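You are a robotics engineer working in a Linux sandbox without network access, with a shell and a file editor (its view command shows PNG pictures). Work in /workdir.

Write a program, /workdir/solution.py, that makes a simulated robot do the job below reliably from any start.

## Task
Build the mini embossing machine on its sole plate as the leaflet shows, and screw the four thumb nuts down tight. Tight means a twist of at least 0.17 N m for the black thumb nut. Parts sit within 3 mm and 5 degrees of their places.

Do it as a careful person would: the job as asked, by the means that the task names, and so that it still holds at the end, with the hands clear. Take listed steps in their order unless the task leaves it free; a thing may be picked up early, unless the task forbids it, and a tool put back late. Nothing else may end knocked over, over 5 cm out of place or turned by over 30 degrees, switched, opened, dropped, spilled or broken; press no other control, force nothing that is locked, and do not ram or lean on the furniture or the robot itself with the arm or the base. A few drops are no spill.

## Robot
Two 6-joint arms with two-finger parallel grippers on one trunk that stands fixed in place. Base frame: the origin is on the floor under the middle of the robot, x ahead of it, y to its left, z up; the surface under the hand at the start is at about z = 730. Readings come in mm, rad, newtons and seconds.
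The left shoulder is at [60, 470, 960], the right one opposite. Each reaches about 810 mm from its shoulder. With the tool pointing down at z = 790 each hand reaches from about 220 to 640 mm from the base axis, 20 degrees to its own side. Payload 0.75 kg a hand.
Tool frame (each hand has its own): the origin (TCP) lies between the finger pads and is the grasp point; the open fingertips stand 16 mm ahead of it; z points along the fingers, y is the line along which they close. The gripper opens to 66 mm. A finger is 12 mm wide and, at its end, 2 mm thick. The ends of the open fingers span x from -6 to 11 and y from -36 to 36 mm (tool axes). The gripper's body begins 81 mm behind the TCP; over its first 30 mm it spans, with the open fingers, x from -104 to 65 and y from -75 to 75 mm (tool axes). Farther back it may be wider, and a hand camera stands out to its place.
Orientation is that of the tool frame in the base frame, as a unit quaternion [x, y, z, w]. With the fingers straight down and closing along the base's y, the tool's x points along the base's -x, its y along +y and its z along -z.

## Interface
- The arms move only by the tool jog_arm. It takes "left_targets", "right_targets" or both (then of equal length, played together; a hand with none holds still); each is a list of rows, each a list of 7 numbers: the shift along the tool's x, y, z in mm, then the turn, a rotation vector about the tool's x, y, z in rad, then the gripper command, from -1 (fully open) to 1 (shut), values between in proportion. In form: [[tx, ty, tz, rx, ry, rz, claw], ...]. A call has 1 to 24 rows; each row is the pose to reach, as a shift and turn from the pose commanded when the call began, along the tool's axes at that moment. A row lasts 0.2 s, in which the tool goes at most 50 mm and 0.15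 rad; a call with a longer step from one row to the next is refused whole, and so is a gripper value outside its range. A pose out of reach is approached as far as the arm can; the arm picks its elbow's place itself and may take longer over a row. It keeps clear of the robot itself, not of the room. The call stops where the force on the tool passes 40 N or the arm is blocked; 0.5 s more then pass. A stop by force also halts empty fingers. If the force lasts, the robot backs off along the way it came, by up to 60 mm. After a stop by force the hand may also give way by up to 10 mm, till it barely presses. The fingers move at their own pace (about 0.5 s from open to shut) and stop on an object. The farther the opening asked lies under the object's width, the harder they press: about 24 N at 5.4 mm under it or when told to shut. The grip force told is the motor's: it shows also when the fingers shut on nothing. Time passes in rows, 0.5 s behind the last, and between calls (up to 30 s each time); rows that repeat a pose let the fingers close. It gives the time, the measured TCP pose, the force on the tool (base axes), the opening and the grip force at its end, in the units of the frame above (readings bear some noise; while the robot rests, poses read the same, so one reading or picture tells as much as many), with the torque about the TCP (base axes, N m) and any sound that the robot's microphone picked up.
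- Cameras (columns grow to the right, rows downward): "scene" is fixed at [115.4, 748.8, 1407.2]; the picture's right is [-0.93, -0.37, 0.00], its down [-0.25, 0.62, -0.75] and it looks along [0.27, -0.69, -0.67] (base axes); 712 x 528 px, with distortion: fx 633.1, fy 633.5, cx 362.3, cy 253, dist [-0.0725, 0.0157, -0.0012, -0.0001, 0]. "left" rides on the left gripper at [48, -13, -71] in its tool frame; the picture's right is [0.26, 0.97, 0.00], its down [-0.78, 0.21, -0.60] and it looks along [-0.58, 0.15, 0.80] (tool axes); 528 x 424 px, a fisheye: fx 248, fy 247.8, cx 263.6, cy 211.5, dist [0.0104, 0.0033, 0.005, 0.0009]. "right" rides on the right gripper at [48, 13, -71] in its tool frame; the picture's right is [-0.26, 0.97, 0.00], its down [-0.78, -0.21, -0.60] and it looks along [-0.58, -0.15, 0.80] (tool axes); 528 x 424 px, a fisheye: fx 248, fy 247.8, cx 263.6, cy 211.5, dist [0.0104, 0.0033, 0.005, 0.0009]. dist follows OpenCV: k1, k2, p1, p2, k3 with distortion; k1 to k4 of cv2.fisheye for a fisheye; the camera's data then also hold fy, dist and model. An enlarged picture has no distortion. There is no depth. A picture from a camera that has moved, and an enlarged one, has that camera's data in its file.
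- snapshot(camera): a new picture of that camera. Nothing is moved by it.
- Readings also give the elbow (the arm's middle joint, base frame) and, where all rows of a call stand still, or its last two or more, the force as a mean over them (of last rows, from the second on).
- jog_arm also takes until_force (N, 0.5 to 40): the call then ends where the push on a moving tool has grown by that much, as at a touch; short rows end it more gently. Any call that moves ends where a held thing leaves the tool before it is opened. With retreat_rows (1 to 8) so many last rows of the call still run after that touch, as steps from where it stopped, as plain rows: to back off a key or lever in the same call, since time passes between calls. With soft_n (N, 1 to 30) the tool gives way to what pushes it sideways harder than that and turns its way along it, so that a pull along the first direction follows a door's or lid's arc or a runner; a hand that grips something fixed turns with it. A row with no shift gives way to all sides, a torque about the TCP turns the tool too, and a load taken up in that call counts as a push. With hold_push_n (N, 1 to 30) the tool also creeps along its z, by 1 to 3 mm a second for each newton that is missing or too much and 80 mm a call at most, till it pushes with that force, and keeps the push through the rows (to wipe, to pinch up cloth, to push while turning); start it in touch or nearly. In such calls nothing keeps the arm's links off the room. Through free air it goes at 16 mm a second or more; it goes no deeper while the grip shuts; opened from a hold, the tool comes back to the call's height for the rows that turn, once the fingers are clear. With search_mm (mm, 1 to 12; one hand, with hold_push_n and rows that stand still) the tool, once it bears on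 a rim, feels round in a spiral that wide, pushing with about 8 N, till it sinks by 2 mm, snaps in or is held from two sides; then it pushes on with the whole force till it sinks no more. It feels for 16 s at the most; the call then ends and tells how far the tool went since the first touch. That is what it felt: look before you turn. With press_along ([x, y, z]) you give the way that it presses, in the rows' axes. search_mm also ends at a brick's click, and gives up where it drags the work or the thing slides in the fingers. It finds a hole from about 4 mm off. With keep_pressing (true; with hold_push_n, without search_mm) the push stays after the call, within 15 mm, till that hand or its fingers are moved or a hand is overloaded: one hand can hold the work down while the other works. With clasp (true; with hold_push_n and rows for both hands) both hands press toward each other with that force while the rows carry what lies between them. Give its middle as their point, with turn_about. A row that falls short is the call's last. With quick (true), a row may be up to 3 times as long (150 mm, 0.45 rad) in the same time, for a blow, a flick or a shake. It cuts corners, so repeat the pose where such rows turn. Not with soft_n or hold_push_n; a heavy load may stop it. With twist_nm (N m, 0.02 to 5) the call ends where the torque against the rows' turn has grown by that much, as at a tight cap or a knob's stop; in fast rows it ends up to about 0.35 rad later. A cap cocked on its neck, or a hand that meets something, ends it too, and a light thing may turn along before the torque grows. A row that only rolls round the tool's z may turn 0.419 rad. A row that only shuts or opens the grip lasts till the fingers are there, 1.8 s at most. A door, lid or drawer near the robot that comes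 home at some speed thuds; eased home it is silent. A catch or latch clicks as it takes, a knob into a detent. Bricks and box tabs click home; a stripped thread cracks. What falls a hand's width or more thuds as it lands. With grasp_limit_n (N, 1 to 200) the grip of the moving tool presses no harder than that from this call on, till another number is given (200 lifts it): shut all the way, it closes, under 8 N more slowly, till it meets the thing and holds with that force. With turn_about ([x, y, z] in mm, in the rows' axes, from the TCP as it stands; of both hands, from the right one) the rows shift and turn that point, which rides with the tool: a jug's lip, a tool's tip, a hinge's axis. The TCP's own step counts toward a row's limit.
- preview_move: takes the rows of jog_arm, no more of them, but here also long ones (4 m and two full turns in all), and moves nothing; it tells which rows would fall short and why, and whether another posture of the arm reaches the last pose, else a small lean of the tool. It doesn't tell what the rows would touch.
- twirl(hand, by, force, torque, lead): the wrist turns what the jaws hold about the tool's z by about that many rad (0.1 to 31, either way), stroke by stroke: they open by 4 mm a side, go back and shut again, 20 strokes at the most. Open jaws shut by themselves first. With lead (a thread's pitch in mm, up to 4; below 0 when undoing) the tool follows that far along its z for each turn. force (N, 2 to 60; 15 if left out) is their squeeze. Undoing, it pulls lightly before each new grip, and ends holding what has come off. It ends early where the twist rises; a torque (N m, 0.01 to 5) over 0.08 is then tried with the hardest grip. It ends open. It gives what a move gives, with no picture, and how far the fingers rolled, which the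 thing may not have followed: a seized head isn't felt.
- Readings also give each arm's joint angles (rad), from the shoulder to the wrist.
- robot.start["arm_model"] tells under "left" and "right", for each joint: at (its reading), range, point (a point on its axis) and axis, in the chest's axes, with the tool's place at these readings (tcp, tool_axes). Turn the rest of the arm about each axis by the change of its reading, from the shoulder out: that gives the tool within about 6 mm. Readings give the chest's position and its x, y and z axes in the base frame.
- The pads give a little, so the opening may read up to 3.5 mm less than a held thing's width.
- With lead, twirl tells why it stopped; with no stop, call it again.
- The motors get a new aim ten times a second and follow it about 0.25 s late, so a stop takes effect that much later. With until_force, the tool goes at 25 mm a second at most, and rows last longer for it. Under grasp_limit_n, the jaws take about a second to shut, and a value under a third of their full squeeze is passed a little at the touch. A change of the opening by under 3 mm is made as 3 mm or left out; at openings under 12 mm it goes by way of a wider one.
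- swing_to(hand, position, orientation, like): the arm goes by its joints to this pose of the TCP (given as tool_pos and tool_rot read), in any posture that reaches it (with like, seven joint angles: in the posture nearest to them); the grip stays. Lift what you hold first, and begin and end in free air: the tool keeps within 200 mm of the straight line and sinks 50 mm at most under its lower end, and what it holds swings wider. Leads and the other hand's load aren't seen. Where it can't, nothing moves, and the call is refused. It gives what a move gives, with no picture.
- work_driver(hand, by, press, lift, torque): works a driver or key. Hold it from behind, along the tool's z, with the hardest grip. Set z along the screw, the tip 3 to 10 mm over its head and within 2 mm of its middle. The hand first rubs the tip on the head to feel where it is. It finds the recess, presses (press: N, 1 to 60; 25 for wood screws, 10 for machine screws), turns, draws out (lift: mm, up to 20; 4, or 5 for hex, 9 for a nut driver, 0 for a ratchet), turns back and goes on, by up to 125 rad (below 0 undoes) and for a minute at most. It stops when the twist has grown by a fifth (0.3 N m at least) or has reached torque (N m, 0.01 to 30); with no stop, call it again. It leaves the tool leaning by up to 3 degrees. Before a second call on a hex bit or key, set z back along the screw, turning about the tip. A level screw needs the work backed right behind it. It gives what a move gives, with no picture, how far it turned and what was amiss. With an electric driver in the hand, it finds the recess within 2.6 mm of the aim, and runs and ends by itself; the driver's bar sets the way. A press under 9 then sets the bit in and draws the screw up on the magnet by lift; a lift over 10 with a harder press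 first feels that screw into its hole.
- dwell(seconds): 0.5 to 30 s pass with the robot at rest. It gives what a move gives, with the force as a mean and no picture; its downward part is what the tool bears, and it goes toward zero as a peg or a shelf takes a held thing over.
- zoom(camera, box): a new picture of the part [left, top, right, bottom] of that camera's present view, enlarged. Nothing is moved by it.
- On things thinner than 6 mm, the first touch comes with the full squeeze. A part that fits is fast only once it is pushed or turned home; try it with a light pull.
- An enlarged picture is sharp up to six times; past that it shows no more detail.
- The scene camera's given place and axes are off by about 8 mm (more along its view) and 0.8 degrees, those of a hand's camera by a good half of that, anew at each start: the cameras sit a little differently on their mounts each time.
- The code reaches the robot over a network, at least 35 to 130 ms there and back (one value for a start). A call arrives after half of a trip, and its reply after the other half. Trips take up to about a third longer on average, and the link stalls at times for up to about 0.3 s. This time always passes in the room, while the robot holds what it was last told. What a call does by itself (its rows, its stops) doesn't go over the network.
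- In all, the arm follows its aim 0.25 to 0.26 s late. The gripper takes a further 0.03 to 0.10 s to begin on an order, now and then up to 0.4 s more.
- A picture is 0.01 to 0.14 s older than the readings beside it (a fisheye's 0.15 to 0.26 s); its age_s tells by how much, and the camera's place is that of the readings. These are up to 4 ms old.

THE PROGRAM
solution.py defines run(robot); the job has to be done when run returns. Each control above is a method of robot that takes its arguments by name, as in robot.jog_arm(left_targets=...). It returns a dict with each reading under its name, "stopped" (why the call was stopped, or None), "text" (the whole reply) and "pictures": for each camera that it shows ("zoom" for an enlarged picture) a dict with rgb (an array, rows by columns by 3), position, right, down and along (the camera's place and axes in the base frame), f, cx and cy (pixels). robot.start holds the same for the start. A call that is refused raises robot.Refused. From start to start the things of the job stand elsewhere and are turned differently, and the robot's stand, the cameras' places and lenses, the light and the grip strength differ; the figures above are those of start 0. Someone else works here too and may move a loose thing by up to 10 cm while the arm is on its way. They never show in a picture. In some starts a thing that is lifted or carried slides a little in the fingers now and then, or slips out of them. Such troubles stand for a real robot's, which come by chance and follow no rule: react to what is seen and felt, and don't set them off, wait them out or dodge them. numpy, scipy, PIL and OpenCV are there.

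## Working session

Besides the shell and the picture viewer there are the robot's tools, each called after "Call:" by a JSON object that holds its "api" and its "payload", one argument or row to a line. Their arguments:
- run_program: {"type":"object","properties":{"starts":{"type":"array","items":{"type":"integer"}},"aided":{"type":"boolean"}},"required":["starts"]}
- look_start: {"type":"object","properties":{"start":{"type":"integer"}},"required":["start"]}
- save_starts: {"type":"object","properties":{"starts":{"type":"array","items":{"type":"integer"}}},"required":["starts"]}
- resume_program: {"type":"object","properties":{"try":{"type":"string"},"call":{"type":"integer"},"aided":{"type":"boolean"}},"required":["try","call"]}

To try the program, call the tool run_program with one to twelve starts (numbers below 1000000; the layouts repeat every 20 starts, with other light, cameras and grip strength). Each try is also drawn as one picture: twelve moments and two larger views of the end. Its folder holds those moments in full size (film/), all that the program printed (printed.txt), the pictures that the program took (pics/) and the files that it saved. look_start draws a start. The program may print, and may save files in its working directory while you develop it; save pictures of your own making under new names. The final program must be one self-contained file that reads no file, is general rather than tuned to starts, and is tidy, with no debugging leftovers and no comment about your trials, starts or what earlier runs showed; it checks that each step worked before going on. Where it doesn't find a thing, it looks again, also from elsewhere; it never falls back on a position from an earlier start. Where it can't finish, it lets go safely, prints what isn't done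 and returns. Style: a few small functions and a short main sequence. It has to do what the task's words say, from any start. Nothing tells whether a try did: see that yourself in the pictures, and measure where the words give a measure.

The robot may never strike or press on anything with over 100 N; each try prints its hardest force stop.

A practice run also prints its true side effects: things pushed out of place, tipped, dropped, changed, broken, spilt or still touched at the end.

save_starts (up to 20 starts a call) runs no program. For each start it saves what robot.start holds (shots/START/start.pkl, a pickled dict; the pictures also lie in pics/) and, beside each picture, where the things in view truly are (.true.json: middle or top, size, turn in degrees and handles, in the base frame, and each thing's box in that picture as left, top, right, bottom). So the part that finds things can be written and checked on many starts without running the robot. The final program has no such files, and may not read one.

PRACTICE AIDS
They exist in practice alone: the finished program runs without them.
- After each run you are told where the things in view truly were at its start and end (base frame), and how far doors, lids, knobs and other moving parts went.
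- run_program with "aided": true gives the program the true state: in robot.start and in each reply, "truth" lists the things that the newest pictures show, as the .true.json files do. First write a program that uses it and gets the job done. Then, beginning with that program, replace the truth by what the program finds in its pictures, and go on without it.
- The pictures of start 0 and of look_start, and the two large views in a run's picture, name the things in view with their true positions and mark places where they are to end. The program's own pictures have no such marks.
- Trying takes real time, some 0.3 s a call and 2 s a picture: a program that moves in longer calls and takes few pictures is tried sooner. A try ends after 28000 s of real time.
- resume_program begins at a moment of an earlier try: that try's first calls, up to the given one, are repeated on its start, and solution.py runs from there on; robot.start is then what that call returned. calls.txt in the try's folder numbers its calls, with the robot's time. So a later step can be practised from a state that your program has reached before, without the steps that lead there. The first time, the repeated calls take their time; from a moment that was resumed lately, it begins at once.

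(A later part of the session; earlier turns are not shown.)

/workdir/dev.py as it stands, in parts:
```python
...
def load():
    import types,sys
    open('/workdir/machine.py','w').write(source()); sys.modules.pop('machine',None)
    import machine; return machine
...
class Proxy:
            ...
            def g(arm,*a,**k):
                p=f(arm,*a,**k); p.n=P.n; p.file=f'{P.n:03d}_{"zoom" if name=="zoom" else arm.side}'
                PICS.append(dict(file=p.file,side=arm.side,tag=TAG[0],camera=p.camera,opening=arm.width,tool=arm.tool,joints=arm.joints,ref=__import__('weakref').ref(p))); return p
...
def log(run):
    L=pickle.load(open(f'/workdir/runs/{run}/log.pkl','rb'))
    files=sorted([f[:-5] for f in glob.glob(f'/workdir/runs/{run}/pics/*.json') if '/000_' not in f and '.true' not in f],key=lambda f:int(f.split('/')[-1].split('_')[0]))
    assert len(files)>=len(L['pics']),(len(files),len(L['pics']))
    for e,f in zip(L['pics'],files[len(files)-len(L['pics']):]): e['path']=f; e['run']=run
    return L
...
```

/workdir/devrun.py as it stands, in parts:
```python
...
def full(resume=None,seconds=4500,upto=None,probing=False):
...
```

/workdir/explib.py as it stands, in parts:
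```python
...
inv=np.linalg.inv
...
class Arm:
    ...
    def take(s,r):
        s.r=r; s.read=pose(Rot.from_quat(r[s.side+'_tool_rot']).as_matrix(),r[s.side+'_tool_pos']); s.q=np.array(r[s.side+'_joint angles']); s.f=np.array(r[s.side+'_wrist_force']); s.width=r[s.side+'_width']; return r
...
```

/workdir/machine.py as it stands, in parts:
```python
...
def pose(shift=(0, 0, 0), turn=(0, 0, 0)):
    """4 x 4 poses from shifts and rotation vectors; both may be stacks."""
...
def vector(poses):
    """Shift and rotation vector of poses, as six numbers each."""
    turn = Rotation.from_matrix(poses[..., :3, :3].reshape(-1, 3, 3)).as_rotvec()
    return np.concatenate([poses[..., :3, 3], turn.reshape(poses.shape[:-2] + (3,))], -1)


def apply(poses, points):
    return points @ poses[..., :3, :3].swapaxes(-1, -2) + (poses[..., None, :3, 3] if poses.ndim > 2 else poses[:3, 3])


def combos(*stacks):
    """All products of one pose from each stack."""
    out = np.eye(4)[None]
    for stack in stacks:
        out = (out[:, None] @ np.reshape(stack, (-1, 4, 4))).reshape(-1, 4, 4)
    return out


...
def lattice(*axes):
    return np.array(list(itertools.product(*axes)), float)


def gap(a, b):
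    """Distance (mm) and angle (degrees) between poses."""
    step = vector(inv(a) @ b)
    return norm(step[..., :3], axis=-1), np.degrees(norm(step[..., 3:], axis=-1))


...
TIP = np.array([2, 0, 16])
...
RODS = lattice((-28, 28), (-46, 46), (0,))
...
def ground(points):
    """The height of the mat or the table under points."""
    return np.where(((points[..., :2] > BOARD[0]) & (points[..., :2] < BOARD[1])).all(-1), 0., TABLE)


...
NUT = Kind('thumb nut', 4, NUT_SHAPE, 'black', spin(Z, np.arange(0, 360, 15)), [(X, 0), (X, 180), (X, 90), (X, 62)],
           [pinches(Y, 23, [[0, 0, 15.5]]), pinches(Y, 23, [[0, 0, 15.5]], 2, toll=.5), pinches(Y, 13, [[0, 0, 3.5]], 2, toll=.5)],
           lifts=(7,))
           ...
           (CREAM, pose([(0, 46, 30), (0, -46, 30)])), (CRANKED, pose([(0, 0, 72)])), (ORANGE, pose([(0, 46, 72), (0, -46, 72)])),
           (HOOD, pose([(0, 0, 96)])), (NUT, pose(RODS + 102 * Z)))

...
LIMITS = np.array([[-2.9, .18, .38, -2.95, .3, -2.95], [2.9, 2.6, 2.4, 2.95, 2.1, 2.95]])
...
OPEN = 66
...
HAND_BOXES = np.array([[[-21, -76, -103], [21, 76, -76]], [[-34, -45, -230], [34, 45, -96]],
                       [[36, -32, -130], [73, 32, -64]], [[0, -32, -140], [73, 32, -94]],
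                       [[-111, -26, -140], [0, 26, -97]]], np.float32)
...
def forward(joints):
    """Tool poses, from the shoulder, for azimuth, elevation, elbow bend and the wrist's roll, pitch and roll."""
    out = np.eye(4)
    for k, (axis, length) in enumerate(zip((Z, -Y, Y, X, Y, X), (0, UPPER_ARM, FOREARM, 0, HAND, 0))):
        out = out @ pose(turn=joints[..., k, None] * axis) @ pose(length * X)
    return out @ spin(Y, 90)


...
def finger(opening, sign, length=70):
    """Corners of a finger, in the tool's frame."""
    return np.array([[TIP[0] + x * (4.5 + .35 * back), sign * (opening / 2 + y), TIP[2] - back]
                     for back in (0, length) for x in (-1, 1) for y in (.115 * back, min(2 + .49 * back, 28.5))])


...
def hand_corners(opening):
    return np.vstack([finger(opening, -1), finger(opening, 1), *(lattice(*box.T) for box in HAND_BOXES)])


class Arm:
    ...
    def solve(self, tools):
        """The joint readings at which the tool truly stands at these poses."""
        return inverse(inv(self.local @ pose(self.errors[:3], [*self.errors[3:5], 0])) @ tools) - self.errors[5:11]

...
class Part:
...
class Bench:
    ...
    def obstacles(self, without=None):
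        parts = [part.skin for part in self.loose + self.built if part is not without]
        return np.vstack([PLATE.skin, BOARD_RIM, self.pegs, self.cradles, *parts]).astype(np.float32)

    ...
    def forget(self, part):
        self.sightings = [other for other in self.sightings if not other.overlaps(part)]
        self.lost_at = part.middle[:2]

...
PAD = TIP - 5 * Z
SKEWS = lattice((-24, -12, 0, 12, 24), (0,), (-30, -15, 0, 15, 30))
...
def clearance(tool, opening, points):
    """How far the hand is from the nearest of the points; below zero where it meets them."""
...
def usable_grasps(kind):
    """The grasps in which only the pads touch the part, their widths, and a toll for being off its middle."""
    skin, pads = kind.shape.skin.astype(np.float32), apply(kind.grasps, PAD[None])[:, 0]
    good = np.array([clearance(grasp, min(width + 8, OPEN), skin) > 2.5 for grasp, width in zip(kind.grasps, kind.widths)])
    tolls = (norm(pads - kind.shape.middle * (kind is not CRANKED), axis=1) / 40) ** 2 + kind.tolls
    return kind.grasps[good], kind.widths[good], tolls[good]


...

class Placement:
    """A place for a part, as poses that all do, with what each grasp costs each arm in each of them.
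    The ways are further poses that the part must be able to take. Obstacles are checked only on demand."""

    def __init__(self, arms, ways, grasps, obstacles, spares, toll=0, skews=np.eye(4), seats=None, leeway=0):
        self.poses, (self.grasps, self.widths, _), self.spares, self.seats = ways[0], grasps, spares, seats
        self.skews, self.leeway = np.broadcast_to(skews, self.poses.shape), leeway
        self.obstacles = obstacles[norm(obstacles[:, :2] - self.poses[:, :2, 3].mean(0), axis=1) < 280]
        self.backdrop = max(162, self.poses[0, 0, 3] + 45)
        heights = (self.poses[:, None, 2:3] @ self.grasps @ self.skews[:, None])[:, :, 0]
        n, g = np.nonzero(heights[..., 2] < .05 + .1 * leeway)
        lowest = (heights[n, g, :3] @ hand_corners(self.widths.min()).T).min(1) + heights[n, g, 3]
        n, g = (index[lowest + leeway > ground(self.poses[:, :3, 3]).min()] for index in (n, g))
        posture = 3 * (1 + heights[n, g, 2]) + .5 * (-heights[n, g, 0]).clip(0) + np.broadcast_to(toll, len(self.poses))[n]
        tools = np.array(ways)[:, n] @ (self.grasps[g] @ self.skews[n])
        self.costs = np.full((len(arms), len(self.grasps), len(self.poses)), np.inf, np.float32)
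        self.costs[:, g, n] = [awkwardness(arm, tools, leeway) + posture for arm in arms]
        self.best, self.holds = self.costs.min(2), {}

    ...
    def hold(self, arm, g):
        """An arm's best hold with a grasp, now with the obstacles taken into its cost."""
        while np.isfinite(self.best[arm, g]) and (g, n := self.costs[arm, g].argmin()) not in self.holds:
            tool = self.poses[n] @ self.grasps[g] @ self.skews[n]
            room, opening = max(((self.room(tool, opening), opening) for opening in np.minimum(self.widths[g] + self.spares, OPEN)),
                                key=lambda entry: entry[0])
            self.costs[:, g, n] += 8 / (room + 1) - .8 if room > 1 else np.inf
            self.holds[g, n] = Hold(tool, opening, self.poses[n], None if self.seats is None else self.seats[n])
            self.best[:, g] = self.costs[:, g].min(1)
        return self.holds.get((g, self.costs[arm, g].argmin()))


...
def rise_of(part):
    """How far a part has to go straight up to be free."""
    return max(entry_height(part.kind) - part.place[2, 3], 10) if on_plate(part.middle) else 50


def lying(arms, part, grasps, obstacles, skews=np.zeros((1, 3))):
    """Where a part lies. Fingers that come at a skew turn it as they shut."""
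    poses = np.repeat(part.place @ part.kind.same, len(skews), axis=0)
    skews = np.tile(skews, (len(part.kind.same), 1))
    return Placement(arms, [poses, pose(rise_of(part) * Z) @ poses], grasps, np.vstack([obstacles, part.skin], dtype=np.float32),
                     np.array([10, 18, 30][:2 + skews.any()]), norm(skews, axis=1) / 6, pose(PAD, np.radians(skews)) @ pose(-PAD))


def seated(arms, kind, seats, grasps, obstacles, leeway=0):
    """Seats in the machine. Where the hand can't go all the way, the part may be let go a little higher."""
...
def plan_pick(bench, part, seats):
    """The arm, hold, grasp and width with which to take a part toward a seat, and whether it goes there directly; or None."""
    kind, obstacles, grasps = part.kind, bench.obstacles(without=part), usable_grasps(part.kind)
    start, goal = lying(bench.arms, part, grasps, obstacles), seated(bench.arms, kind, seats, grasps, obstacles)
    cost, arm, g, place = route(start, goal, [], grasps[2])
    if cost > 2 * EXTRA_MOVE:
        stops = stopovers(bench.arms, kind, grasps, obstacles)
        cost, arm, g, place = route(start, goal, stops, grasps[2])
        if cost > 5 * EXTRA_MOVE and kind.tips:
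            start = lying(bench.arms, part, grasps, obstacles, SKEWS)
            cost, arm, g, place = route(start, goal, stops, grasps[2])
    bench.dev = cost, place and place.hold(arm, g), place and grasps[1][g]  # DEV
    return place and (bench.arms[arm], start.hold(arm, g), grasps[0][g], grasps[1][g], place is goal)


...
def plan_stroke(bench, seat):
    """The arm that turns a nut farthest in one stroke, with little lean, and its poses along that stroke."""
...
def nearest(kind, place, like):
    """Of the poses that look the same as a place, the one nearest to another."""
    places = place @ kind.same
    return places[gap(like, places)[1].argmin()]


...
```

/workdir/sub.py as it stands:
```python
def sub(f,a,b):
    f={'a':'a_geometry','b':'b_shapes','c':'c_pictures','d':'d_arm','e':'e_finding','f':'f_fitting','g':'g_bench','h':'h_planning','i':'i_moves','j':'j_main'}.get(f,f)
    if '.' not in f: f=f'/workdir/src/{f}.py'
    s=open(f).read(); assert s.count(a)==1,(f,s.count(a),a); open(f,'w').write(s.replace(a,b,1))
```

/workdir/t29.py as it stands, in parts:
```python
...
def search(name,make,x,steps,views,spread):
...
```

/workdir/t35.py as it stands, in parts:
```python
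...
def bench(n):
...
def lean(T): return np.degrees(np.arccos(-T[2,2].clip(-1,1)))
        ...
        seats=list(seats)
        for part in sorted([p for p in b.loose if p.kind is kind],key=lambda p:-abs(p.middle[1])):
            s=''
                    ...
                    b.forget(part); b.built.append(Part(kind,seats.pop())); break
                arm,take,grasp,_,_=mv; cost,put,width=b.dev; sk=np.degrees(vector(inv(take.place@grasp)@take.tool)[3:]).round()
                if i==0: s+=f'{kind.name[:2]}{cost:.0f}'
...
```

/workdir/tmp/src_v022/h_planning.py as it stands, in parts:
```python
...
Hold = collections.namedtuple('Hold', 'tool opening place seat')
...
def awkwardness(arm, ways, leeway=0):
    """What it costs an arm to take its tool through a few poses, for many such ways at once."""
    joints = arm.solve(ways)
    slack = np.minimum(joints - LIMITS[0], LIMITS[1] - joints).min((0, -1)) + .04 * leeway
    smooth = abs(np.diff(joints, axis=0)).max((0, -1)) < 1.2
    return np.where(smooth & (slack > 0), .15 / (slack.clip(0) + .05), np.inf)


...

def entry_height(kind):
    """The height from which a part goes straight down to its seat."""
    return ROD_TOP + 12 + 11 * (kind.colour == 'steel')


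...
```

```bash
cd /workdir; cat > tmp/e2.py <<'E'
import sys; sys.path.insert(0,'/workdir')
from sub import sub
sub('d',"""HAND_REAR = lattice(*HAND_BOXES[1].T)[::2]
STAND_CORNER, STAND_ROOM = np.array([40, -205]), 115
""","""HAND_BODY = np.vstack([lattice(*box.T) for box in HAND_BOXES])
STAND_CORNER, STAND_ROOM = np.array([40, -205]), 100
""")
sub('d',"finger(opening, 1), *(lattice(*box.T) for box in HAND_BOXES)])","finger(opening, 1), HAND_BODY])")
sub('d','''        """How far (rad) these poses are inside the joints' limits, and the like for the hand's room from the robot's stand."""
        joints, corners = self.solve(tools), apply(tools, hand_corners(OPEN)[16:])[..., ::2] - self.errors[:3:2]
        room = norm((corners - STAND_CORNER).clip(0), axis=-1).min(-1) - STAND_ROOM
        return np.minimum(np.minimum(joints - LIMITS[0], LIMITS[1] - joints).min(-1), room / 100)
''','''        """How far (rad) a stack of poses is inside the joints' limits, or the like for the hand's room from the robot's stand."""
        joints = self.solve(tools)
        slack = np.minimum(joints - LIMITS[0], LIMITS[1] - joints).min(-1)
        good = slack > -.1
        room = norm((apply(tools[good], HAND_BODY)[..., ::2] - self.errors[:3:2] - STAND_CORNER).clip(0), axis=-1).min(-1)
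        slack[good] = np.minimum(slack[good], (room - STAND_ROOM) / 100)
        return slack
''')
sub('d',"""np.zeros((0, 3)), np.zeros(6)
""","""np.zeros((0, 3)), np.zeros(6)
        self.mishaps = []
""")
sub('h','''    """What it costs an arm to take its tool through a few poses, for many such ways at once."""
    joints = arm.solve(ways)
    slack = np.minimum(joints - LIMITS[0], LIMITS[1] - joints).min((0, -1)) + .04 * leeway
    smooth = abs(np.diff(joints, axis=0)).max((0, -1)) < 1.2
    return np.where(smooth & (slack > 0), .15 / (slack.clip(0) + .05), np.inf)
''','''    """What it costs an arm to take its tool through a few poses, for many such ways at once.
    Postures in which something went wrong before cost more."""
    joints, slack = arm.solve(ways), arm.slack(ways).min(0) + .04 * leeway
    smooth = abs(np.diff(joints, axis=0)).max((0, -1)) < 1.2
    toll = sum(3 * np.exp(-(((joints[0] - mishap) / MISHAP_RANGE) ** 2).sum(-1)) for mishap in arm.mishaps)
    return np.where(smooth & (slack > 0), .15 / (slack.clip(0) + .05) + toll, np.inf)
''')
sub('h',"SKEWS = lattice((-24, -12, 0, 12, 24), (0,), (-30, -15, 0, 15, 30))","MISHAP_RANGE = np.array([.2, .3, .4, .6, .4, .6])\nSKEWS = lattice((-24, -12, 0, 12, 24), (0,), (-30, -15, 0, 15, 30))")
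E
python3 tmp/e2.py; sed -i 's/if a.slack(T)<-.06: \(.*\)round(float(a.slack(T)),2))/if a.slack(T[None])[0]<-.06: \1round(float(a.slack(T[None])[0]),2))/' mock.py; export OPENBLAS_NUM_THREADS=1; python3 dev.py; (python3 t35.py 0 1 2 3 4 5 6 7 8 9 > tmp/a.txt &  python3 t35.py 10 11 12 13 14 15 16 17 18 19 > tmp/b.txt; wait); cat tmp/a.txt tmp/b.txt
```

```text
0 15 18s fe13 L56:8>8 L56:15>15^6
1 15 37s te12 R14:53>52sk12,0o32 | fe13 L56:45>45^8 | cr10 L14:25>23sk-12,0o44 R14:23>23 | th17 R23:37>53 R23:15>13 L23:32>30
2 15 23s te7 R14:27>22sk12,15o32^6 | or FAIL([163. 243. -10.],tilt90)
3 15 19s fe14 L56:0>0 R56:15>15^6 | th16 R23:45>45 R23:52>37
4 15 26s te4 R14:12>0sk12,-0o44^6 | fe15 L56:22>22 R56:22>22^6 | th16 R23:38>53 R23:8>21 R23:39>23
5 15 15s te15 R20:8>90^70 | th17 R23:45>45 R23:15>13 R23:39>23
6 15 16s cr5 L14:39>38sk12,-0o32 | th17 R23:45>45 R23:15>13 R23:39>23
7 15 16s te26 R20:32>68sk-24,-0o30E L14:38>52
8 15 18s 
9 15 12s fe16 L56:0>0 L56:45>45^8
10 15 13s te13 R14:23>23 R14:23>23^6
11 15 23s cr20 L42:14>8sk12,-0o60 R42:8>90^42
12 15 15s fe14 L56:15>15 R56:15>15^6
13 15 12s fe16 L56:0>0 L56:45>45^8
14 15 19s te9 R14:28>15sk24,0o32^6 | fe16 L56:0>0 L56:45>45^8
15 15 28s te7 R14:20>15sk12,15o24^12
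16 15 14s fe16 L56:0>0 L56:45>45^8 | or6 L14:19>15sk12,0o32
17 15 17s th17 R23:45>45 R23:15>13 R23:39>23 | th17 R23:45>45 R23:15>13 R23:32>30
18 15 26s te8 R14:25>8sk24,-0o32^6 | fe15 L56:15>15 R56:38>38^8 | cr9 L14:25>22sk-12,0o32 R14:15>15 | th FAIL([ -35. -395.   -7.],tilt62)
19 15 9s fe13 L56:45>52^10
```

```bash
cd /workdir; cat > t50.py <<'E'
from t35 import *
for n,kind,at in ((2,ORANGE,(163,243)),(18,NUT,(-35,-395)),(11,CREAM,(120,119)),(7,TEAL,None),(5,TEAL,None),(15,ORANGE,None)):
    b=bench(n); ps=[p for p in b.loose if p.kind is kind]
    part=min(ps,key=lambda p:norm(p.middle[:2]-at)) if at else min(ps,key=lambda p:abs(p.place[2,2]))
    print(n,kind.name,part.middle.round(),'x',part.place[:3,0],'z',part.place[:3,2])
    for k,seats in LEAFLET:
        if k is kind: break
        for p in [p for p in b.loose if p.kind is k]: b.forget(p)
        b.built+=[Part(k,s) for s in seats]
    obs=b.obstacles(without=part); g=usable_grasps(kind)
    for name,sk in (('none',np.zeros((1,3))),('now',SKEWS),('wide',lattice((-24,-12,0,12,24),(0,),(-60,-45,45,60)))):
        st=lying(b.arms,part,g,obs,sk); free=np.isfinite(st.best).sum(1)
        for a in (0,1):
            for i in range(len(g[0])): st.hold(a,i)
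        a,i=np.unravel_index((st.best+g[2]).argmin(),st.best.shape); h=st.hold(a,i)
        print('  ',name,'reach',free,'clear',np.isfinite(st.best).sum(1),'best',round(float(st.best[a,i]),1),h and np.isfinite(st.best[a,i]) and (lean(h.tool).round(),g[1][i],np.degrees(vector(inv(h.place@g[0][i])@h.tool)[3:]).round()))
E
OPENBLAS_NUM_THREADS=1 python3 t50.py; ls shots/2/pics
```

```text
2 orange bearing block [163. 243. -10.] x [0.02 1.   0.  ] z [ 1.   -0.02  0.  ]
   none reach [0 0] clear [0 0] best inf None
   now reach [276   0] clear [0 0] best inf None
   wide reach [284   0] clear [2 0] best 13.2 (np.float64(41.0), np.int64(24), array([ 24.,  -0., -45.]))
18 thumb nut [ -35. -395.   -7.] x [-0.17 -0.98  0.  ] z [-0.87  0.15  0.47]
   none reach [  0 104] clear [ 0 42] best 1.4 (np.float64(19.0), np.int64(23), array([-0.,  0., -0.]))
   now reach [  0 130] clear [  0 112] best 1.4 (np.float64(19.0), np.int64(23), array([-0.,  0., -0.]))
   wide reach [  0 132] clear [  0 112] best 8.3 (np.float64(15.0), np.int64(23), array([-0.,  0., 45.]))
11 cream bearing block [122. 118.   7.] x [0.47 0.88 0.  ] z [ 0.88 -0.47  0.  ]
   none reach [0 0] clear [0 0] best inf None
   now reach [752   0] clear [124   0] best 4.0 (np.float64(14.0), np.int64(42), array([12.,  0.,  0.]))
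   wide reach [832   0] clear [16  0] best 11.2 (np.float64(22.0), np.int64(42), array([-24.,   0.,  45.]))
7 teal bearing block [ 161. -301.  -10.] x [-0.26  0.97  0.  ] z [0.97 0.26 0.  ]
   none reach [0 0] clear [0 0] best inf None
   now reach [  0 394] clear [ 0 24] best 7.5 (np.float64(24.0), np.int64(20), array([24., -0., -0.]))
   wide reach [  0 376] clear [0 8] best 11.1 (np.float64(22.0), np.int64(20), array([ 24.,   0., -45.]))
5 teal bearing block [ 165. -272.  -10.] x [-0.02 -1.    0.  ] z [-1.    0.02  0.  ]
   none reach [  0 164] clear [ 0 50] best 2.9 (np.float64(8.0), np.int64(20), array([-0., -0., -0.]))
   now reach [  0 394] clear [  0 176] best 2.9 (np.float64(8.0), np.int64(20), array([-0., -0., -0.]))
   wide reach [  0 392] clear [ 0 80] best 9.4 (np.float64(15.0), np.int64(20), array([-0.,  0., 45.]))
15 orange bearing block [167. 375. -10.] x [ 0.68 -0.73  0.  ] z [-0.73 -0.68  0.  ]
   none reach [274   0] clear [202   0] best 1.1 (np.float64(15.0), np.int64(24), array([ 0.,  0., -0.]))
   now reach [358   0] clear [270   0] best 1.1 (np.float64(15.0), np.int64(24), array([ 0.,  0., -0.]))
   wide reach [360   0] clear [170   0] best 9.6 (np.float64(8.0), np.int64(24), array([-0.,  0., 45.]))
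000_left.json
000_left.png
000_left.true.json
000_right.json
000_right.png
000_right.true.json
000_scene.json
000_scene.png
000_scene.true.json
```

View /workdir/shots/2/pics/000_scene.png

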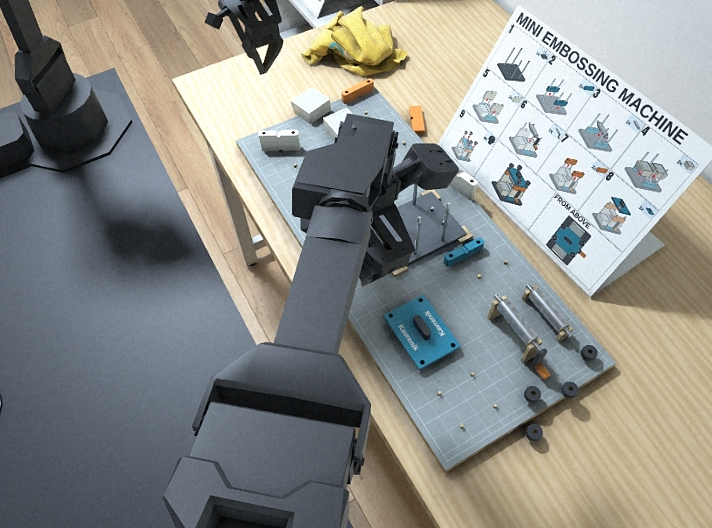

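```bash
cd /workdir; cat > tmp/e3.py <<'E'
import sys; sys.path.insert(0,'/workdir')
from sub import sub
sub('h',"SKEWS = lattice((-24, -12, 0, 12, 24), (0,), (-30, -15, 0, 15, 30))\n",
 "SKEWS = np.vstack([0 * Z, *(sign * angle * np.eye(3) for sign in (-1, 1) for angle in (9, 18, 27, 38, 50))])\n")
sub('h','''class Placement:
    """A place for a part, as poses that all do, with what each grasp costs each arm in each of them.
    The ways are further poses that the part must be able to take. Obstacles are checked only on demand."""

    def __init__(self, arms, ways, grasps, obstacles, spares, toll=0, skews=np.eye(4), seats=None, leeway=0):
        self.poses, (self.grasps, self.widths, _), self.spares, self.seats = ways[0], grasps, spares, seats
        self.skews, self.leeway = np.broadcast_to(skews, self.poses.shape), leeway
''','''def bites(tool, width, skin):
    """Whether both pads find a part as they shut."""
    local = apply(inv(tool), skin)
    across = local[(abs(local[:, 0] - TIP[0]) < 5) & (local[:, 2] < TIP[2] - 3), 1]
    return len(across) > 0 and np.ptp(across) > width - 1


class Placement:
    """A place for a part, as poses that all do, with what each grasp costs each arm in each of them.
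    The ways are further poses that the part must be able to take. Obstacles are checked only on demand."""

    def __init__(self, arms, ways, grasps, obstacles, spares, toll=0, skin=None, seats=None, leeway=0):
        self.poses, (self.grasps, self.widths, _), self.spares, self.seats = ways[0], grasps, spares, seats
        self.skin, self.leeway = skin, leeway
''')
sub('h',"(self.poses[:, None, 2:3] @ self.grasps @ self.skews[:, None])[:, :, 0]","(self.poses[:, None, 2:3] @ self.grasps)[:, :, 0]")
sub('h',"np.array(ways)[:, n] @ (self.grasps[g] @ self.skews[n])","np.array(ways)[:, n] @ self.grasps[g]")
sub('h',"self.poses[n] @ self.grasps[g] @ self.skews[n]\n","self.poses[n] @ self.grasps[g]\n")
sub('h',"""            self.costs[:, g, n] += 8 / (room + 1) - .8 if room > 1 else np.inf
""","""            works = room > 1 and (self.skin is None or bites(tool, self.widths[g], self.skin))
            self.costs[:, g, n] += 8 / (room + 1) - .8 if works else np.inf
""")
sub('h','''def lying(arms, part, grasps, obstacles, skews=np.zeros((1, 3))):
    """Where a part lies. Fingers that come at a skew turn it as they shut."""
    poses = np.repeat(part.place @ part.kind.same, len(skews), axis=0)
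    skews = np.tile(skews, (len(part.kind.same), 1))
    return Placement(arms, [poses, pose(rise_of(part) * Z) @ poses], grasps, np.vstack([obstacles, part.skin], dtype=np.float32),
                     np.array([10, 18, 30][:2 + skews.any()]), norm(skews, axis=1) / 6, pose(PAD, np.radians(skews)) @ pose(-PAD))
''','''def lying(arms, part, grasps, obstacles, skewed=False):
    """Where a part lies. Fingers that come at a skew turn it as they shut, most readily about an upright axis."""
    kind, skews = part.kind, SKEWS if skewed else SKEWS[:1]
    poses = combos(part.place, pose(kind.shape.middle, np.radians(skews)), pose(-kind.shape.middle), kind.same)
    toll = np.repeat(norm(skews, axis=1) / 5 - abs(skews @ part.place[2, :3]) / 10, len(kind.same))
    return Placement(arms, [poses, pose(rise_of(part) * Z) @ poses], grasps, np.vstack([obstacles, part.skin], dtype=np.float32),
                     np.array([10, 18, 28, 42][:4 if skewed else 2]), toll, part.skin if skewed else None)
''')
sub('h',"lying(bench.arms, part, grasps, obstacles, SKEWS)","lying(bench.arms, part, grasps, obstacles, skewed=True)")
sub('b',"(NUT, pose(RODS + 102 * Z)))","(NUT, pose(RODS[2:] + 102 * Z)), (NUT, pose(RODS[:2] + 102 * Z)))")
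sub('t35.py',"sk=np.degrees(vector(inv(take.place@grasp)@take.tool)[3:]).round()","sk=np.degrees(vector(nearest(kind,take.place,part.place)@inv(part.place))[3:]); sk=np.array([norm(sk[:2]),0,sk[2]]).round()")
sub('t35.py',"key=lambda p:-abs(p.middle[1])):","key=lambda p:-abs(p.middle[1]))[:len(seats)]:")
E
python3 tmp/e3.py;  export OPENBLAS_NUM_THREADS=1; python3 dev.py; (python3 t35.py 0 1 2 3 4 5 6 7 8 9 > tmp/a.txt &  python3 t35.py 10 11 12 13 14 15 16 17 18 19 > tmp/b.txt; wait); cat tmp/a.txt tmp/b.txt
```

```text
0 15 18s fe13 L56:8>8 L56:15>15^6
1 15 45s te11 R14:52>52sk0,-9o42 | fe13 L56:45>45^8 | cr11 L14:23>15sk18,-0o56 R14:23>23 | th17 R23:37>53 R23:15>13 L23:32>30 | th12 R23:30>31 R23:32>30
2 15 30s te7 R14:38>38sk0,18o42^6 | or FAIL([163. 243. -10.],tilt90)
3 15 18s fe14 L56:0>0 R56:15>15^6 | th17 R23:45>45 R23:7>21 R23:39>23
4 15 31s te4 R14:9>0sk9,-0o42^6 | fe15 L56:22>22 R56:22>22^6 | th16 R23:38>53 R23:8>21 R23:39>22
5 15 14s te15 R20:8>90^70 | th17 R23:45>45 R23:15>13 R23:32>30
6 15 16s cr5 L14:38>38sk0,18o56 | th17 R23:45>45 R23:15>13 R23:32>30
7 15 15s te FAIL([ 161. -301.  -10.],tilt90)
8 15 18s 
9 15 11s fe16 L56:0>0 L56:45>45^8
10 15 14s te13 R14:23>23 R14:23>23^6
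11 15 27s cr FAIL([122. 118.   7.],tilt90)
12 15 15s fe14 L56:15>15 R56:15>15^6
13 15 11s fe16 L56:0>0 L56:45>45^8
14 15 20s te9 R14:23>15sk18,-0o24^6 | fe16 L56:0>0 L56:45>45^8
15 15 36s te7 R14:19>8sk18,-0o32^6
16 15 13s fe16 L56:0>0 L56:45>45^8 | or8 L14:23>15sk18,-0o24
17 15 15s th17 R23:45>45 R23:15>13 R23:32>30 | th17 R23:45>45 R23:15>13 L23:32>30
18 15 37s te7 R14:19>8sk18,-0o32^12 | fe15 L56:15>15 R56:38>38^8 | cr10 L14:24>23sk9,-0o32 R14:15>15 | th FAIL([ -95. -398.   -7.],tilt0)
19 15 9s fe13 L56:45>52^10
```

```bash
cd /workdir; cat > t50.py <<'E'
from t35 import *
for n,kind,at in ((2,ORANGE,(163,243)),(11,CREAM,(120,119)),(7,TEAL,None)):
    b=bench(n); ps=[p for p in b.loose if p.kind is kind]
    part=min(ps,key=lambda p:norm(p.middle[:2]-at)) if at else min(ps,key=lambda p:abs(p.place[2,2]))
    print(n,kind.name,part.middle.round(),'x',part.place[:3,0],'z',part.place[:3,2])
    for k,seats in LEAFLET:
        if k is kind: break
        for p in [p for p in b.loose if p.kind is k]: b.forget(p)
        b.built+=[Part(k,s) for s in seats]
    obs=b.obstacles(without=part); g=usable_grasps(kind)
    st=lying(b.arms,part,g,obs,True); rows=[]
    for a,i,j in np.argwhere(np.isfinite(st.costs)):
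        T=st.poses[j]@g[0][i]; w=g[1][i]; best=None
        for o in np.minimum(w+st.spares,66):
            c=apply(T,hand_corners(o)); r=(1+1.5*(c[:,2]-ground(c)).min(),(st.backdrop+.3*c[:,2]-c[:,0]).min(),clearance(T,o,obs),clearance(T,o,part.skin))
            if best is None or min(r)>min(best[:4]): best=(*r,o)
        rows.append((min(best[:4]),bites(T,w,part.skin),*best,w,lean(T),*SKEWS[j//len(kind.same)],st.costs[a,i,j]))
    rows=np.array(sorted(rows,key=lambda r:-r[0]-100*r[1])); print(len(rows),'min bite ground back obs own open w lean skew cost'); print(rows[:16:2].round(1))
E
OPENBLAS_NUM_THREADS=1 python3 t50.py
```

```text
2 orange bearing block [163. 243. -10.] x [0.02 1.   0.  ] z [ 1.   -0.02  0.  ]
1218 min bite ground back obs own open w lean skew cost
[[-0.7  1.  11.5  3.1  7.1 -0.7 34.  24.  30.   0.  50.   0.   6.8]
 [-0.7  1.  11.5  3.1  7.1 -0.7 34.  24.  30.   0.  50.   0.   6.8]
 [-0.9  1.  11.   3.4  3.6 -0.9 34.  24.  37.5  0.  50.   0.   6.7]
 [-1.2  1.  11.5  0.4  2.6 -1.2 42.  24.  30.   0.  38.   0.   6.5]
 [-1.2  1.  11.5  0.4  2.6 -1.2 42.  24.  30.   0.  38.   0.   6.5]
 [-1.2  1.  -0.8 22.5 -1.2 -0.9 24.  14.  40.  50.   0.   0.  12. ]
 [-1.2  1.  -0.8 22.5 -1.2 -0.9 24.  14.  40.  50.   0.   0.  12. ]
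 [-1.2  1.   3.5  3.8 -1.2 -0.9 34.  24.  45.   0.  18.   0.   4.6]]
11 cream bearing block [122. 118.   7.] x [0.47 0.88 0.  ] z [ 0.88 -0.47  0.  ]
10916 min bite ground back obs own open w lean skew cost
[[ -0.7   1.   12.1  36.7   7.8  -0.7  66.   42.   22.5  -0.  -50.   -0.    6.1]
 [ -0.7   1.   12.1  46.8   7.3  -0.7  66.   42.   22.5  -0.  -50.   -0.    5.9]
 [ -0.7   1.   12.1  46.8   7.3  -0.7  66.   42.   22.5  -0.  -50.   -0.    5.9]
 [ -0.7   1.   12.1  36.7   7.8  -0.7  66.   42.   22.5  -0.  -50.   -0.    6.1]
 [ -0.7   1.   -0.7  41.6   6.6  -0.7  32.   14.   40.6  50.    0.    0.   12.6]
 [ -0.7   1.   12.9  15.8   7.7  -0.7  66.   42.   15.   -0.  -50.   -0.    6.3]
 [ -0.7   1.   12.9  33.1   7.7  -0.7  66.   42.   15.   -0.  -50.   -0.    6.1]
 [ -0.7   1.   12.9  33.1   7.7  -0.7  66.   42.   15.   -0.  -50.   -0.    6.1]]
7 teal bearing block [ 161. -301.  -10.] x [-0.26  0.97  0.  ] z [0.97 0.26 0.  ]
1436 min bite ground back obs own open w lean skew cost
[[ -0.7   1.   -0.7   7.1   0.1   3.3  30.   20.   18.  -18.   -0.   -0.    4.7]
 [ -0.7   1.   -0.7   7.1   0.1   3.3  30.   20.   18.  -18.   -0.   -0.    4.7]
 [ -1.2   1.   12.1  -1.1   3.2  -1.2  38.   20.   22.5  -0.  -50.   -0.    7.6]
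 [ -1.3   1.   12.1   2.9   0.8  -1.3  30.   20.   22.5   0.   50.    0.    8. ]
 [ -1.5   1.   -1.5   2.1   1.    3.2  30.   20.   19.5 -18.   -0.   -0.    4.9]
 [ -1.5   1.   -1.5   2.1   1.    3.2  30.   20.   19.5 -18.   -0.   -0.    4.9]
 [ -1.5   1.   -1.5   7.4  -1.2   3.2  30.   20.   19.5 -18.   -0.   -0.    4.8]
 [ -1.5   1.   -1.5   7.4  -1.2   3.2  30.   20.   19.5 -18.   -0.   -0.    4.8]]
```

```bash
cd /workdir; cat > tmp/e4.py <<'E'
import sys; sys.path.insert(0,'/workdir')
from sub import sub
s=open('/workdir/src/h_planning.py').read()
a=s.index('class Placement:'); b=s.index('def entry_height')
s=s[:a]+'''class Placement:
    """A place for a part, as poses that all do, with what each grasp costs each arm in each of them.
    The ways are further poses that the part must be able to take. Obstacles are checked only on demand.
    Where the poses are askew to a part, it is the pads' middle that stays where it would be on that part."""

    def __init__(self, arms, ways, grasps, obstacles, spares, toll=0, askew_to=None, seats=None, leeway=0):
        self.poses, (self.grasps, self.widths, _), self.spares, self.seats = ways[0], grasps, spares, seats
        self.askew_to, self.leeway = askew_to, leeway
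        self.obstacles = obstacles[norm(obstacles[:, :2] - self.poses[:, :2, 3].mean(0), axis=1) < 280]
        self.backdrop = max(162, self.poses[0, 0, 3] + 50)
        unskewed = self.poses if askew_to is None else np.resize(askew_to.place @ askew_to.kind.same, self.poses.shape)
        self.shifts = (unskewed - self.poses)[:, :3] @ (self.grasps @ np.r_[PAD, 1]).T
        heights = (self.poses[:, None, 2:3] @ self.grasps)[:, :, 0]
        n, g = np.nonzero(heights[..., 2] < .05 + .1 * leeway)
        lowest = (heights[n, g, :3] @ hand_corners(self.widths.min()).T).min(1) + heights[n, g, 3] + self.shifts[n, 2, g]
        n, g = (index[lowest + leeway > ground(self.poses[:, :3, 3]).min()] for index in (n, g))
        posture = 3 * (1 + heights[n, g, 2]) + .5 * (-heights[n, g, 0]).clip(0) + np.broadcast_to(toll, len(self.poses))[n]
        tools = np.array(ways)[:, n] @ self.grasps[g]
        tools[..., :3, 3] += self.shifts[n, :, g]
        self.costs = np.full((len(arms), len(self.grasps), len(self.poses)), np.inf, np.float32)
        self.costs[:, g, n] = [awkwardness(arm, tools, leeway) + posture for arm in arms]
        self.best, self.holds = self.costs.min(2), {}

    def room(self, tool, opening):
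        corners = apply(tool, hand_corners(opening))
        room = min(1 + 1.5 * (corners[:, 2] - ground(corners)).min(), (self.backdrop + .3 * corners[:, 2] - corners[:, 0]).min(), 9)
        if room + self.leeway > 1:
            room = min(room, clearance(tool, opening, self.obstacles[self.obstacles[:, 2] > corners[:, 2].min() - 9]))
        return room + self.leeway

    def hold(self, arm, g):
        """An arm's best hold with a grasp, now with the obstacles taken into its cost."""
        while np.isfinite(self.best[arm, g]) and (g, n := self.costs[arm, g].argmin()) not in self.holds:
            place = pose(self.shifts[n, :, g]) @ self.poses[n]
            tool = place @ self.grasps[g]
            room, opening = max(((self.room(tool, opening), opening) for opening in np.minimum(self.widths[g] + self.spares, OPEN)),
                                key=lambda entry: entry[0])
            works = room > 1 and (self.askew_to is None or bites(tool, self.widths[g], self.askew_to.skin))
            self.costs[:, g, n] += 8 / (room + 1) - .8 if works else np.inf
            self.holds[g, n] = Hold(tool, opening, place, None if self.seats is None else self.seats[n])
            self.best[:, g] = self.costs[:, g].min(1)
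        return self.holds.get((g, self.costs[arm, g].argmin()))


'''+s[b:]
open('/workdir/src/h_planning.py','w').write(s)
sub('h',"combos(part.place, pose(kind.shape.middle, np.radians(skews)), pose(-kind.shape.middle), kind.same)","combos(part.place, pose(turn=np.radians(skews)), kind.same)")
sub('h',"toll, part.skin if skewed else None)","toll, part if skewed else None)")
sub('t50.py',"T=st.poses[j]@g[0][i]","T=pose(st.shifts[j,:,i])@st.poses[j]@g[0][i]")
E
python3 tmp/e4.py; OPENBLAS_NUM_THREADS=1 python3 t50.py;  OPENBLAS_NUM_THREADS=1 python3 t35.py 2 7 11 18
```

```text
2 orange bearing block [163. 243. -10.] x [0.02 1.   0.  ] z [ 1.   -0.02  0.  ]
730 min bite ground back obs own open w lean skew cost
[[ 0.2  1.  12.1 10.   0.2  0.6 42.  24.  22.5  0.  38.   0.   6.3]
 [ 0.2  1.  12.1 10.   0.2  0.6 42.  24.  22.5  0.  38.   0.   6.3]
 [-0.1  1.  12.1 12.6 -0.1  0.7 52.  24.  22.5  0.  50.   0.   6.4]
 [-0.1  1.  12.1 12.6 -0.1  0.7 52.  24.  22.5  0.  50.   0.   6.4]
 [-0.3  1.  11.5 15.9  0.2 -0.3 34.  24.  30.   0.  38.   0.   5.3]
 [-0.3  1.  11.5 15.9  0.2 -0.3 34.  24.  30.   0.  38.   0.   5.3]
 [-0.3  1.  12.1 12.9 -0.3  1.  52.  24.  22.5  0.  50.   0.   6.6]
 [-0.3  1.  12.1 12.9 -0.3  1.  52.  24.  22.5  0.  50.   0.   6.6]]
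11 cream bearing block [122. 118.   7.] x [0.47 0.88 0.  ] z [ 0.88 -0.47  0.  ]
10702 min bite ground back obs own open w lean skew cost
[[ 4.1  1.  12.1  4.1  6.7  4.4 66.  42.  22.5  0.  27.   0.   5.7]
 [ 4.1  1.  12.1  4.1  6.7  4.4 66.  42.  22.5  0.  27.   0.   5.7]
 [ 3.6  1.  12.1  3.6  6.7  4.4 66.  42.  22.5  0.  27.   0.   4.8]
 [ 3.6  1.  12.1  3.6  6.7  4.4 66.  42.  22.5  0.  27.   0.   4.8]
 [ 2.4  1.   4.8  2.4  4.8  3.7 66.  42.  22.5  0.  27.   0.   5.5]
 [ 2.4  1.   4.8  2.4  4.8  3.7 66.  42.  22.5  0.  27.   0.   5.5]
 [ 1.9  1.   4.8  1.9  4.8  3.7 66.  42.  22.5  0.  27.   0.   5. ]
 [ 1.9  1.   4.8  1.9  4.8  3.7 66.  42.  22.5  0.  27.   0.   5. ]]
7 teal bearing block [ 161. -301.  -10.] x [-0.26  0.97  0.  ] z [0.97 0.26 0.  ]
1016 min bite ground back obs own open w lean skew cost
[[  4.1   1.   12.1   5.9   4.7   4.1  62.   20.   22.5   0.   50.    0.    6.6]
 [  3.6   1.   12.1   9.8   4.1   3.6  48.   20.   22.5   0.   38.    0.    6.9]
 [  2.9   1.   12.1  10.3   2.9   3.9  62.   20.   22.5   0.   50.    0.    6.7]
 [  2.    1.   12.1   3.6   2.    2.   48.   20.   22.5  -0.  -50.   -0.    6.6]
 [  1.9   1.   12.1   1.9   2.    2.   48.   20.   22.5  -0.  -50.   -0.    7. ]
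 [  1.7   1.    4.7   1.7   3.6   2.6  30.   20.   28.5 -18.   -0.   -0.    6.4]
 [  1.4   1.   11.5   4.8   1.4   1.8  48.   20.   30.   -0.  -50.   -0.    6.3]
 [  1.4   1.   11.5   4.8   1.4   1.8  48.   20.   30.   -0.  -50.   -0.    6.3]]
2 15 29s te7 R14:29>23sk18,0o32^12 | or FAIL([163. 243. -10.],tilt90)
7 15 13s te21 R20:23>90sk0,50o62^70
11 15 28s cr23 L42:23>23sk0,27o66 R42:8>90^42
18 15 33s te7 R14:23>15sk18,-0o32^12 | fe15 L56:15>15 R56:38>38^8 | cr10 L14:30>30sk0,-18o32 R14:15>15 | th FAIL([ -95. -398.   -7.],tilt0)
```

```bash
cd /workdir; cat > t51.py <<'E'
from t35 import *
for n in (18,4,1):
    b=bench(n)
    for k,seats in LEAFLET[:7]:
        for p in [p for p in b.loose if p.kind is k]: b.forget(p)
        b.built+=[Part(k,s) for s in seats]
    g=usable_grasps(NUT); obs=b.obstacles()
    for seat in pose(RODS+102*Z):
      out=[]
      for ft in (90,60,45):
        m.FIRST_TURN=ft
        st=seated(b.arms,NUT,[seat],g,obs); free=np.isfinite(st.best).sum(1)
        for a in (0,1):
            for i in range(len(g[0])): st.hold(a,i)
        a,i=np.unravel_index((st.best+g[2]).argmin(),st.best.shape); h=st.hold(a,i)
        out.append(f"{ft}: {free} {np.isfinite(st.best).sum(1)} {st.best[a,i]:.1f} {h and lean(h.tool).round()}")
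      try: arm,s=plan_stroke(b,seat); s=(arm.side,5*len(s)-5,lean(s[0]).round())
      except Trouble: s=None
      print(n,seat[:2,3],*out,s)
E
OPENBLAS_NUM_THREADS=1 python3 t51.py
```

```text
18 [-28. -46.] 90: [ 0 20] [ 0 20] 0.5 8.0 60: [ 0 96] [ 0 96] 0.5 8.0 45: [  4 100] [  4 100] 0.4 8.0 ('right', 205, np.float64(0.0))
18 [-28.  46.] 90: [4 4] [4 4] 1.2 30.0 60: [12 12] [12 12] 1.0 30.0 45: [76 76] [76 68] 0.9 23.0 ('left', 115, np.float64(37.0))
18 [ 28. -46.] 90: [0 8] [0 8] 1.0 23.0 60: [ 0 44] [ 0 44] 0.8 23.0 45: [ 2 82] [ 2 80] 0.7 23.0 ('right', 130, np.float64(30.0))
18 [28. 46.] 90: [0 0] [0 0] inf None 60: [10  8] [10  8] 1.4 38.0 45: [12 12] [12 12] 1.4 38.0 ('right', 80, np.float64(38.0))
4 [-28. -46.] 90: [ 0 44] [ 0 44] 0.3 0.0 60: [  0 100] [  0 100] 0.3 0.0 45: [  0 100] [  0 100] 0.3 0.0 ('right', 205, np.float64(0.0))
4 [-28.  46.] 90: [ 0 12] [ 0 12] 0.8 23.0 60: [ 4 64] [ 4 64] 0.6 15.0 45: [40 92] [40 92] 0.6 15.0 ('right', 140, np.float64(22.0))
4 [ 28. -46.] 90: [ 0 12] [ 0 12] 0.6 15.0 60: [ 0 88] [ 0 88] 0.5 15.0 45: [ 0 96] [ 0 94] 0.5 15.0 ('right', 160, np.float64(15.0))
4 [28. 46.] 90: [0 4] [0 4] 1.6 30.0 60: [ 4 12] [ 4 12] 1.0 30.0 45: [ 4 74] [ 4 44] 1.0 30.0 ('right', 115, np.float64(38.0))
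1 [-28. -46.] 90: [ 0 12] [ 0 12] 0.8 23.0 60: [ 8 56] [ 8 52] 0.7 15.0 45: [40 88] [36 88] 0.7 15.0 ('right', 140, np.float64(30.0))
1 [-28.  46.] 90: [12  0] [12  0] 0.7 15.0 60: [68  4] [68  4] 0.6 15.0 45: [92 40] [92 30] 0.6 15.0 ('left', 140, np.float64(23.0))
1 [ 28. -46.] 90: [0 4] [0 4] 2.2 30.0 60: [ 4 12] [ 4 12] 1.1 30.0 45: [ 4 72] [ 4 56] 1.0 30.0 ('right', 95, np.float64(30.0))
1 [28. 46.] 90: [4 0] [4 0] 1.4 30.0 60: [24  4] [24  4] 1.0 30.0 45: [72  4] [56  4] 1.0 30.0 ('left', 100, np.float64(30.0))
```

```bash
cd /workdir; cat > t52.py <<'E'
import pickle,re,glob,numpy as np
import dev; m=dev.load()
for d in sorted(glob.glob('runs/022_*')):
    L={c[0]:c for c in pickle.load(open(d+'/log.pkl','rb'))['ctrl']}; out=None
    for l in open(d+'/log.txt'):
        if 'STROKE' in l: out=[l.split('STROKE')[1].strip()]; tot=0
        elif out and 'screwed' in l: print(d[9:],*out[:1],'|',*out[1:][-6:],'n',len(out)-1,'tot',round(tot/360,1),[x for x in out[1:-2] if '!' in x]); out=None
        elif out and 'jog' in l and re.search(r'w 2[1-4]\.',l):
            n=int(l[1:].split()[0])
            if n in L:
                c=L[n]; a=m.gap(m.forward(c[5]),m.forward(c[8]))[1]; tot+=a; out.append(f"{a:.0f}{'!' if 'torque' in l else ''}")
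E
python3 t52.py
```

```text
start1 right 140 lean 22 | 140 140 140 140 133! 24! n 16 tot 5.9 []
start1 left 150 lean 22 | 149 149 150 149 146! 5! n 15 tot 5.8 []
start1 right 105 lean 30 | 104 105 104 103 19! 34! n 22 tot 6.0 []
start1 left 110 lean 30 | 110 110 109 109 92! 28! n 20 tot 5.8 []
start1 left 110 lean 30 | 3! 34! n 2 tot 0.1 []
start1 left 110 lean 30 | 4! 108 7! 108 19! 41! n 6 tot 0.8 ['4!', '7!']
start18 right 205 lean 0 | 155 155 155 156 30! 7! n 12 tot 4.4 []
start18 right 125 lean 22 | 125 125 126 124 3! 21! n 19 tot 6.0 []
start18 right 110 lean 30 | 110 110 110 110 106! 23! n 20 tot 5.9 []
start6 right 205 lean 0 | 155 155 155 155 27! 6! n 12 tot 4.4 []
start6 right 140 lean 22 | 139 138 18! 139 6! 6! n 19 tot 6.3 ['18!']
start6 left 205 lean 0 | 155 155 156 155 16! 16! n 12 tot 4.4 []
start6 left 145 lean 22 | 144 145 145 145 40! 27! n 16 tot 5.8 []
start6 left 145 lean 22 | 2! 68! n 2 tot 0.2 []
start6 left 145 lean 22 | 3! 4! n 2 tot 0.0 []
```

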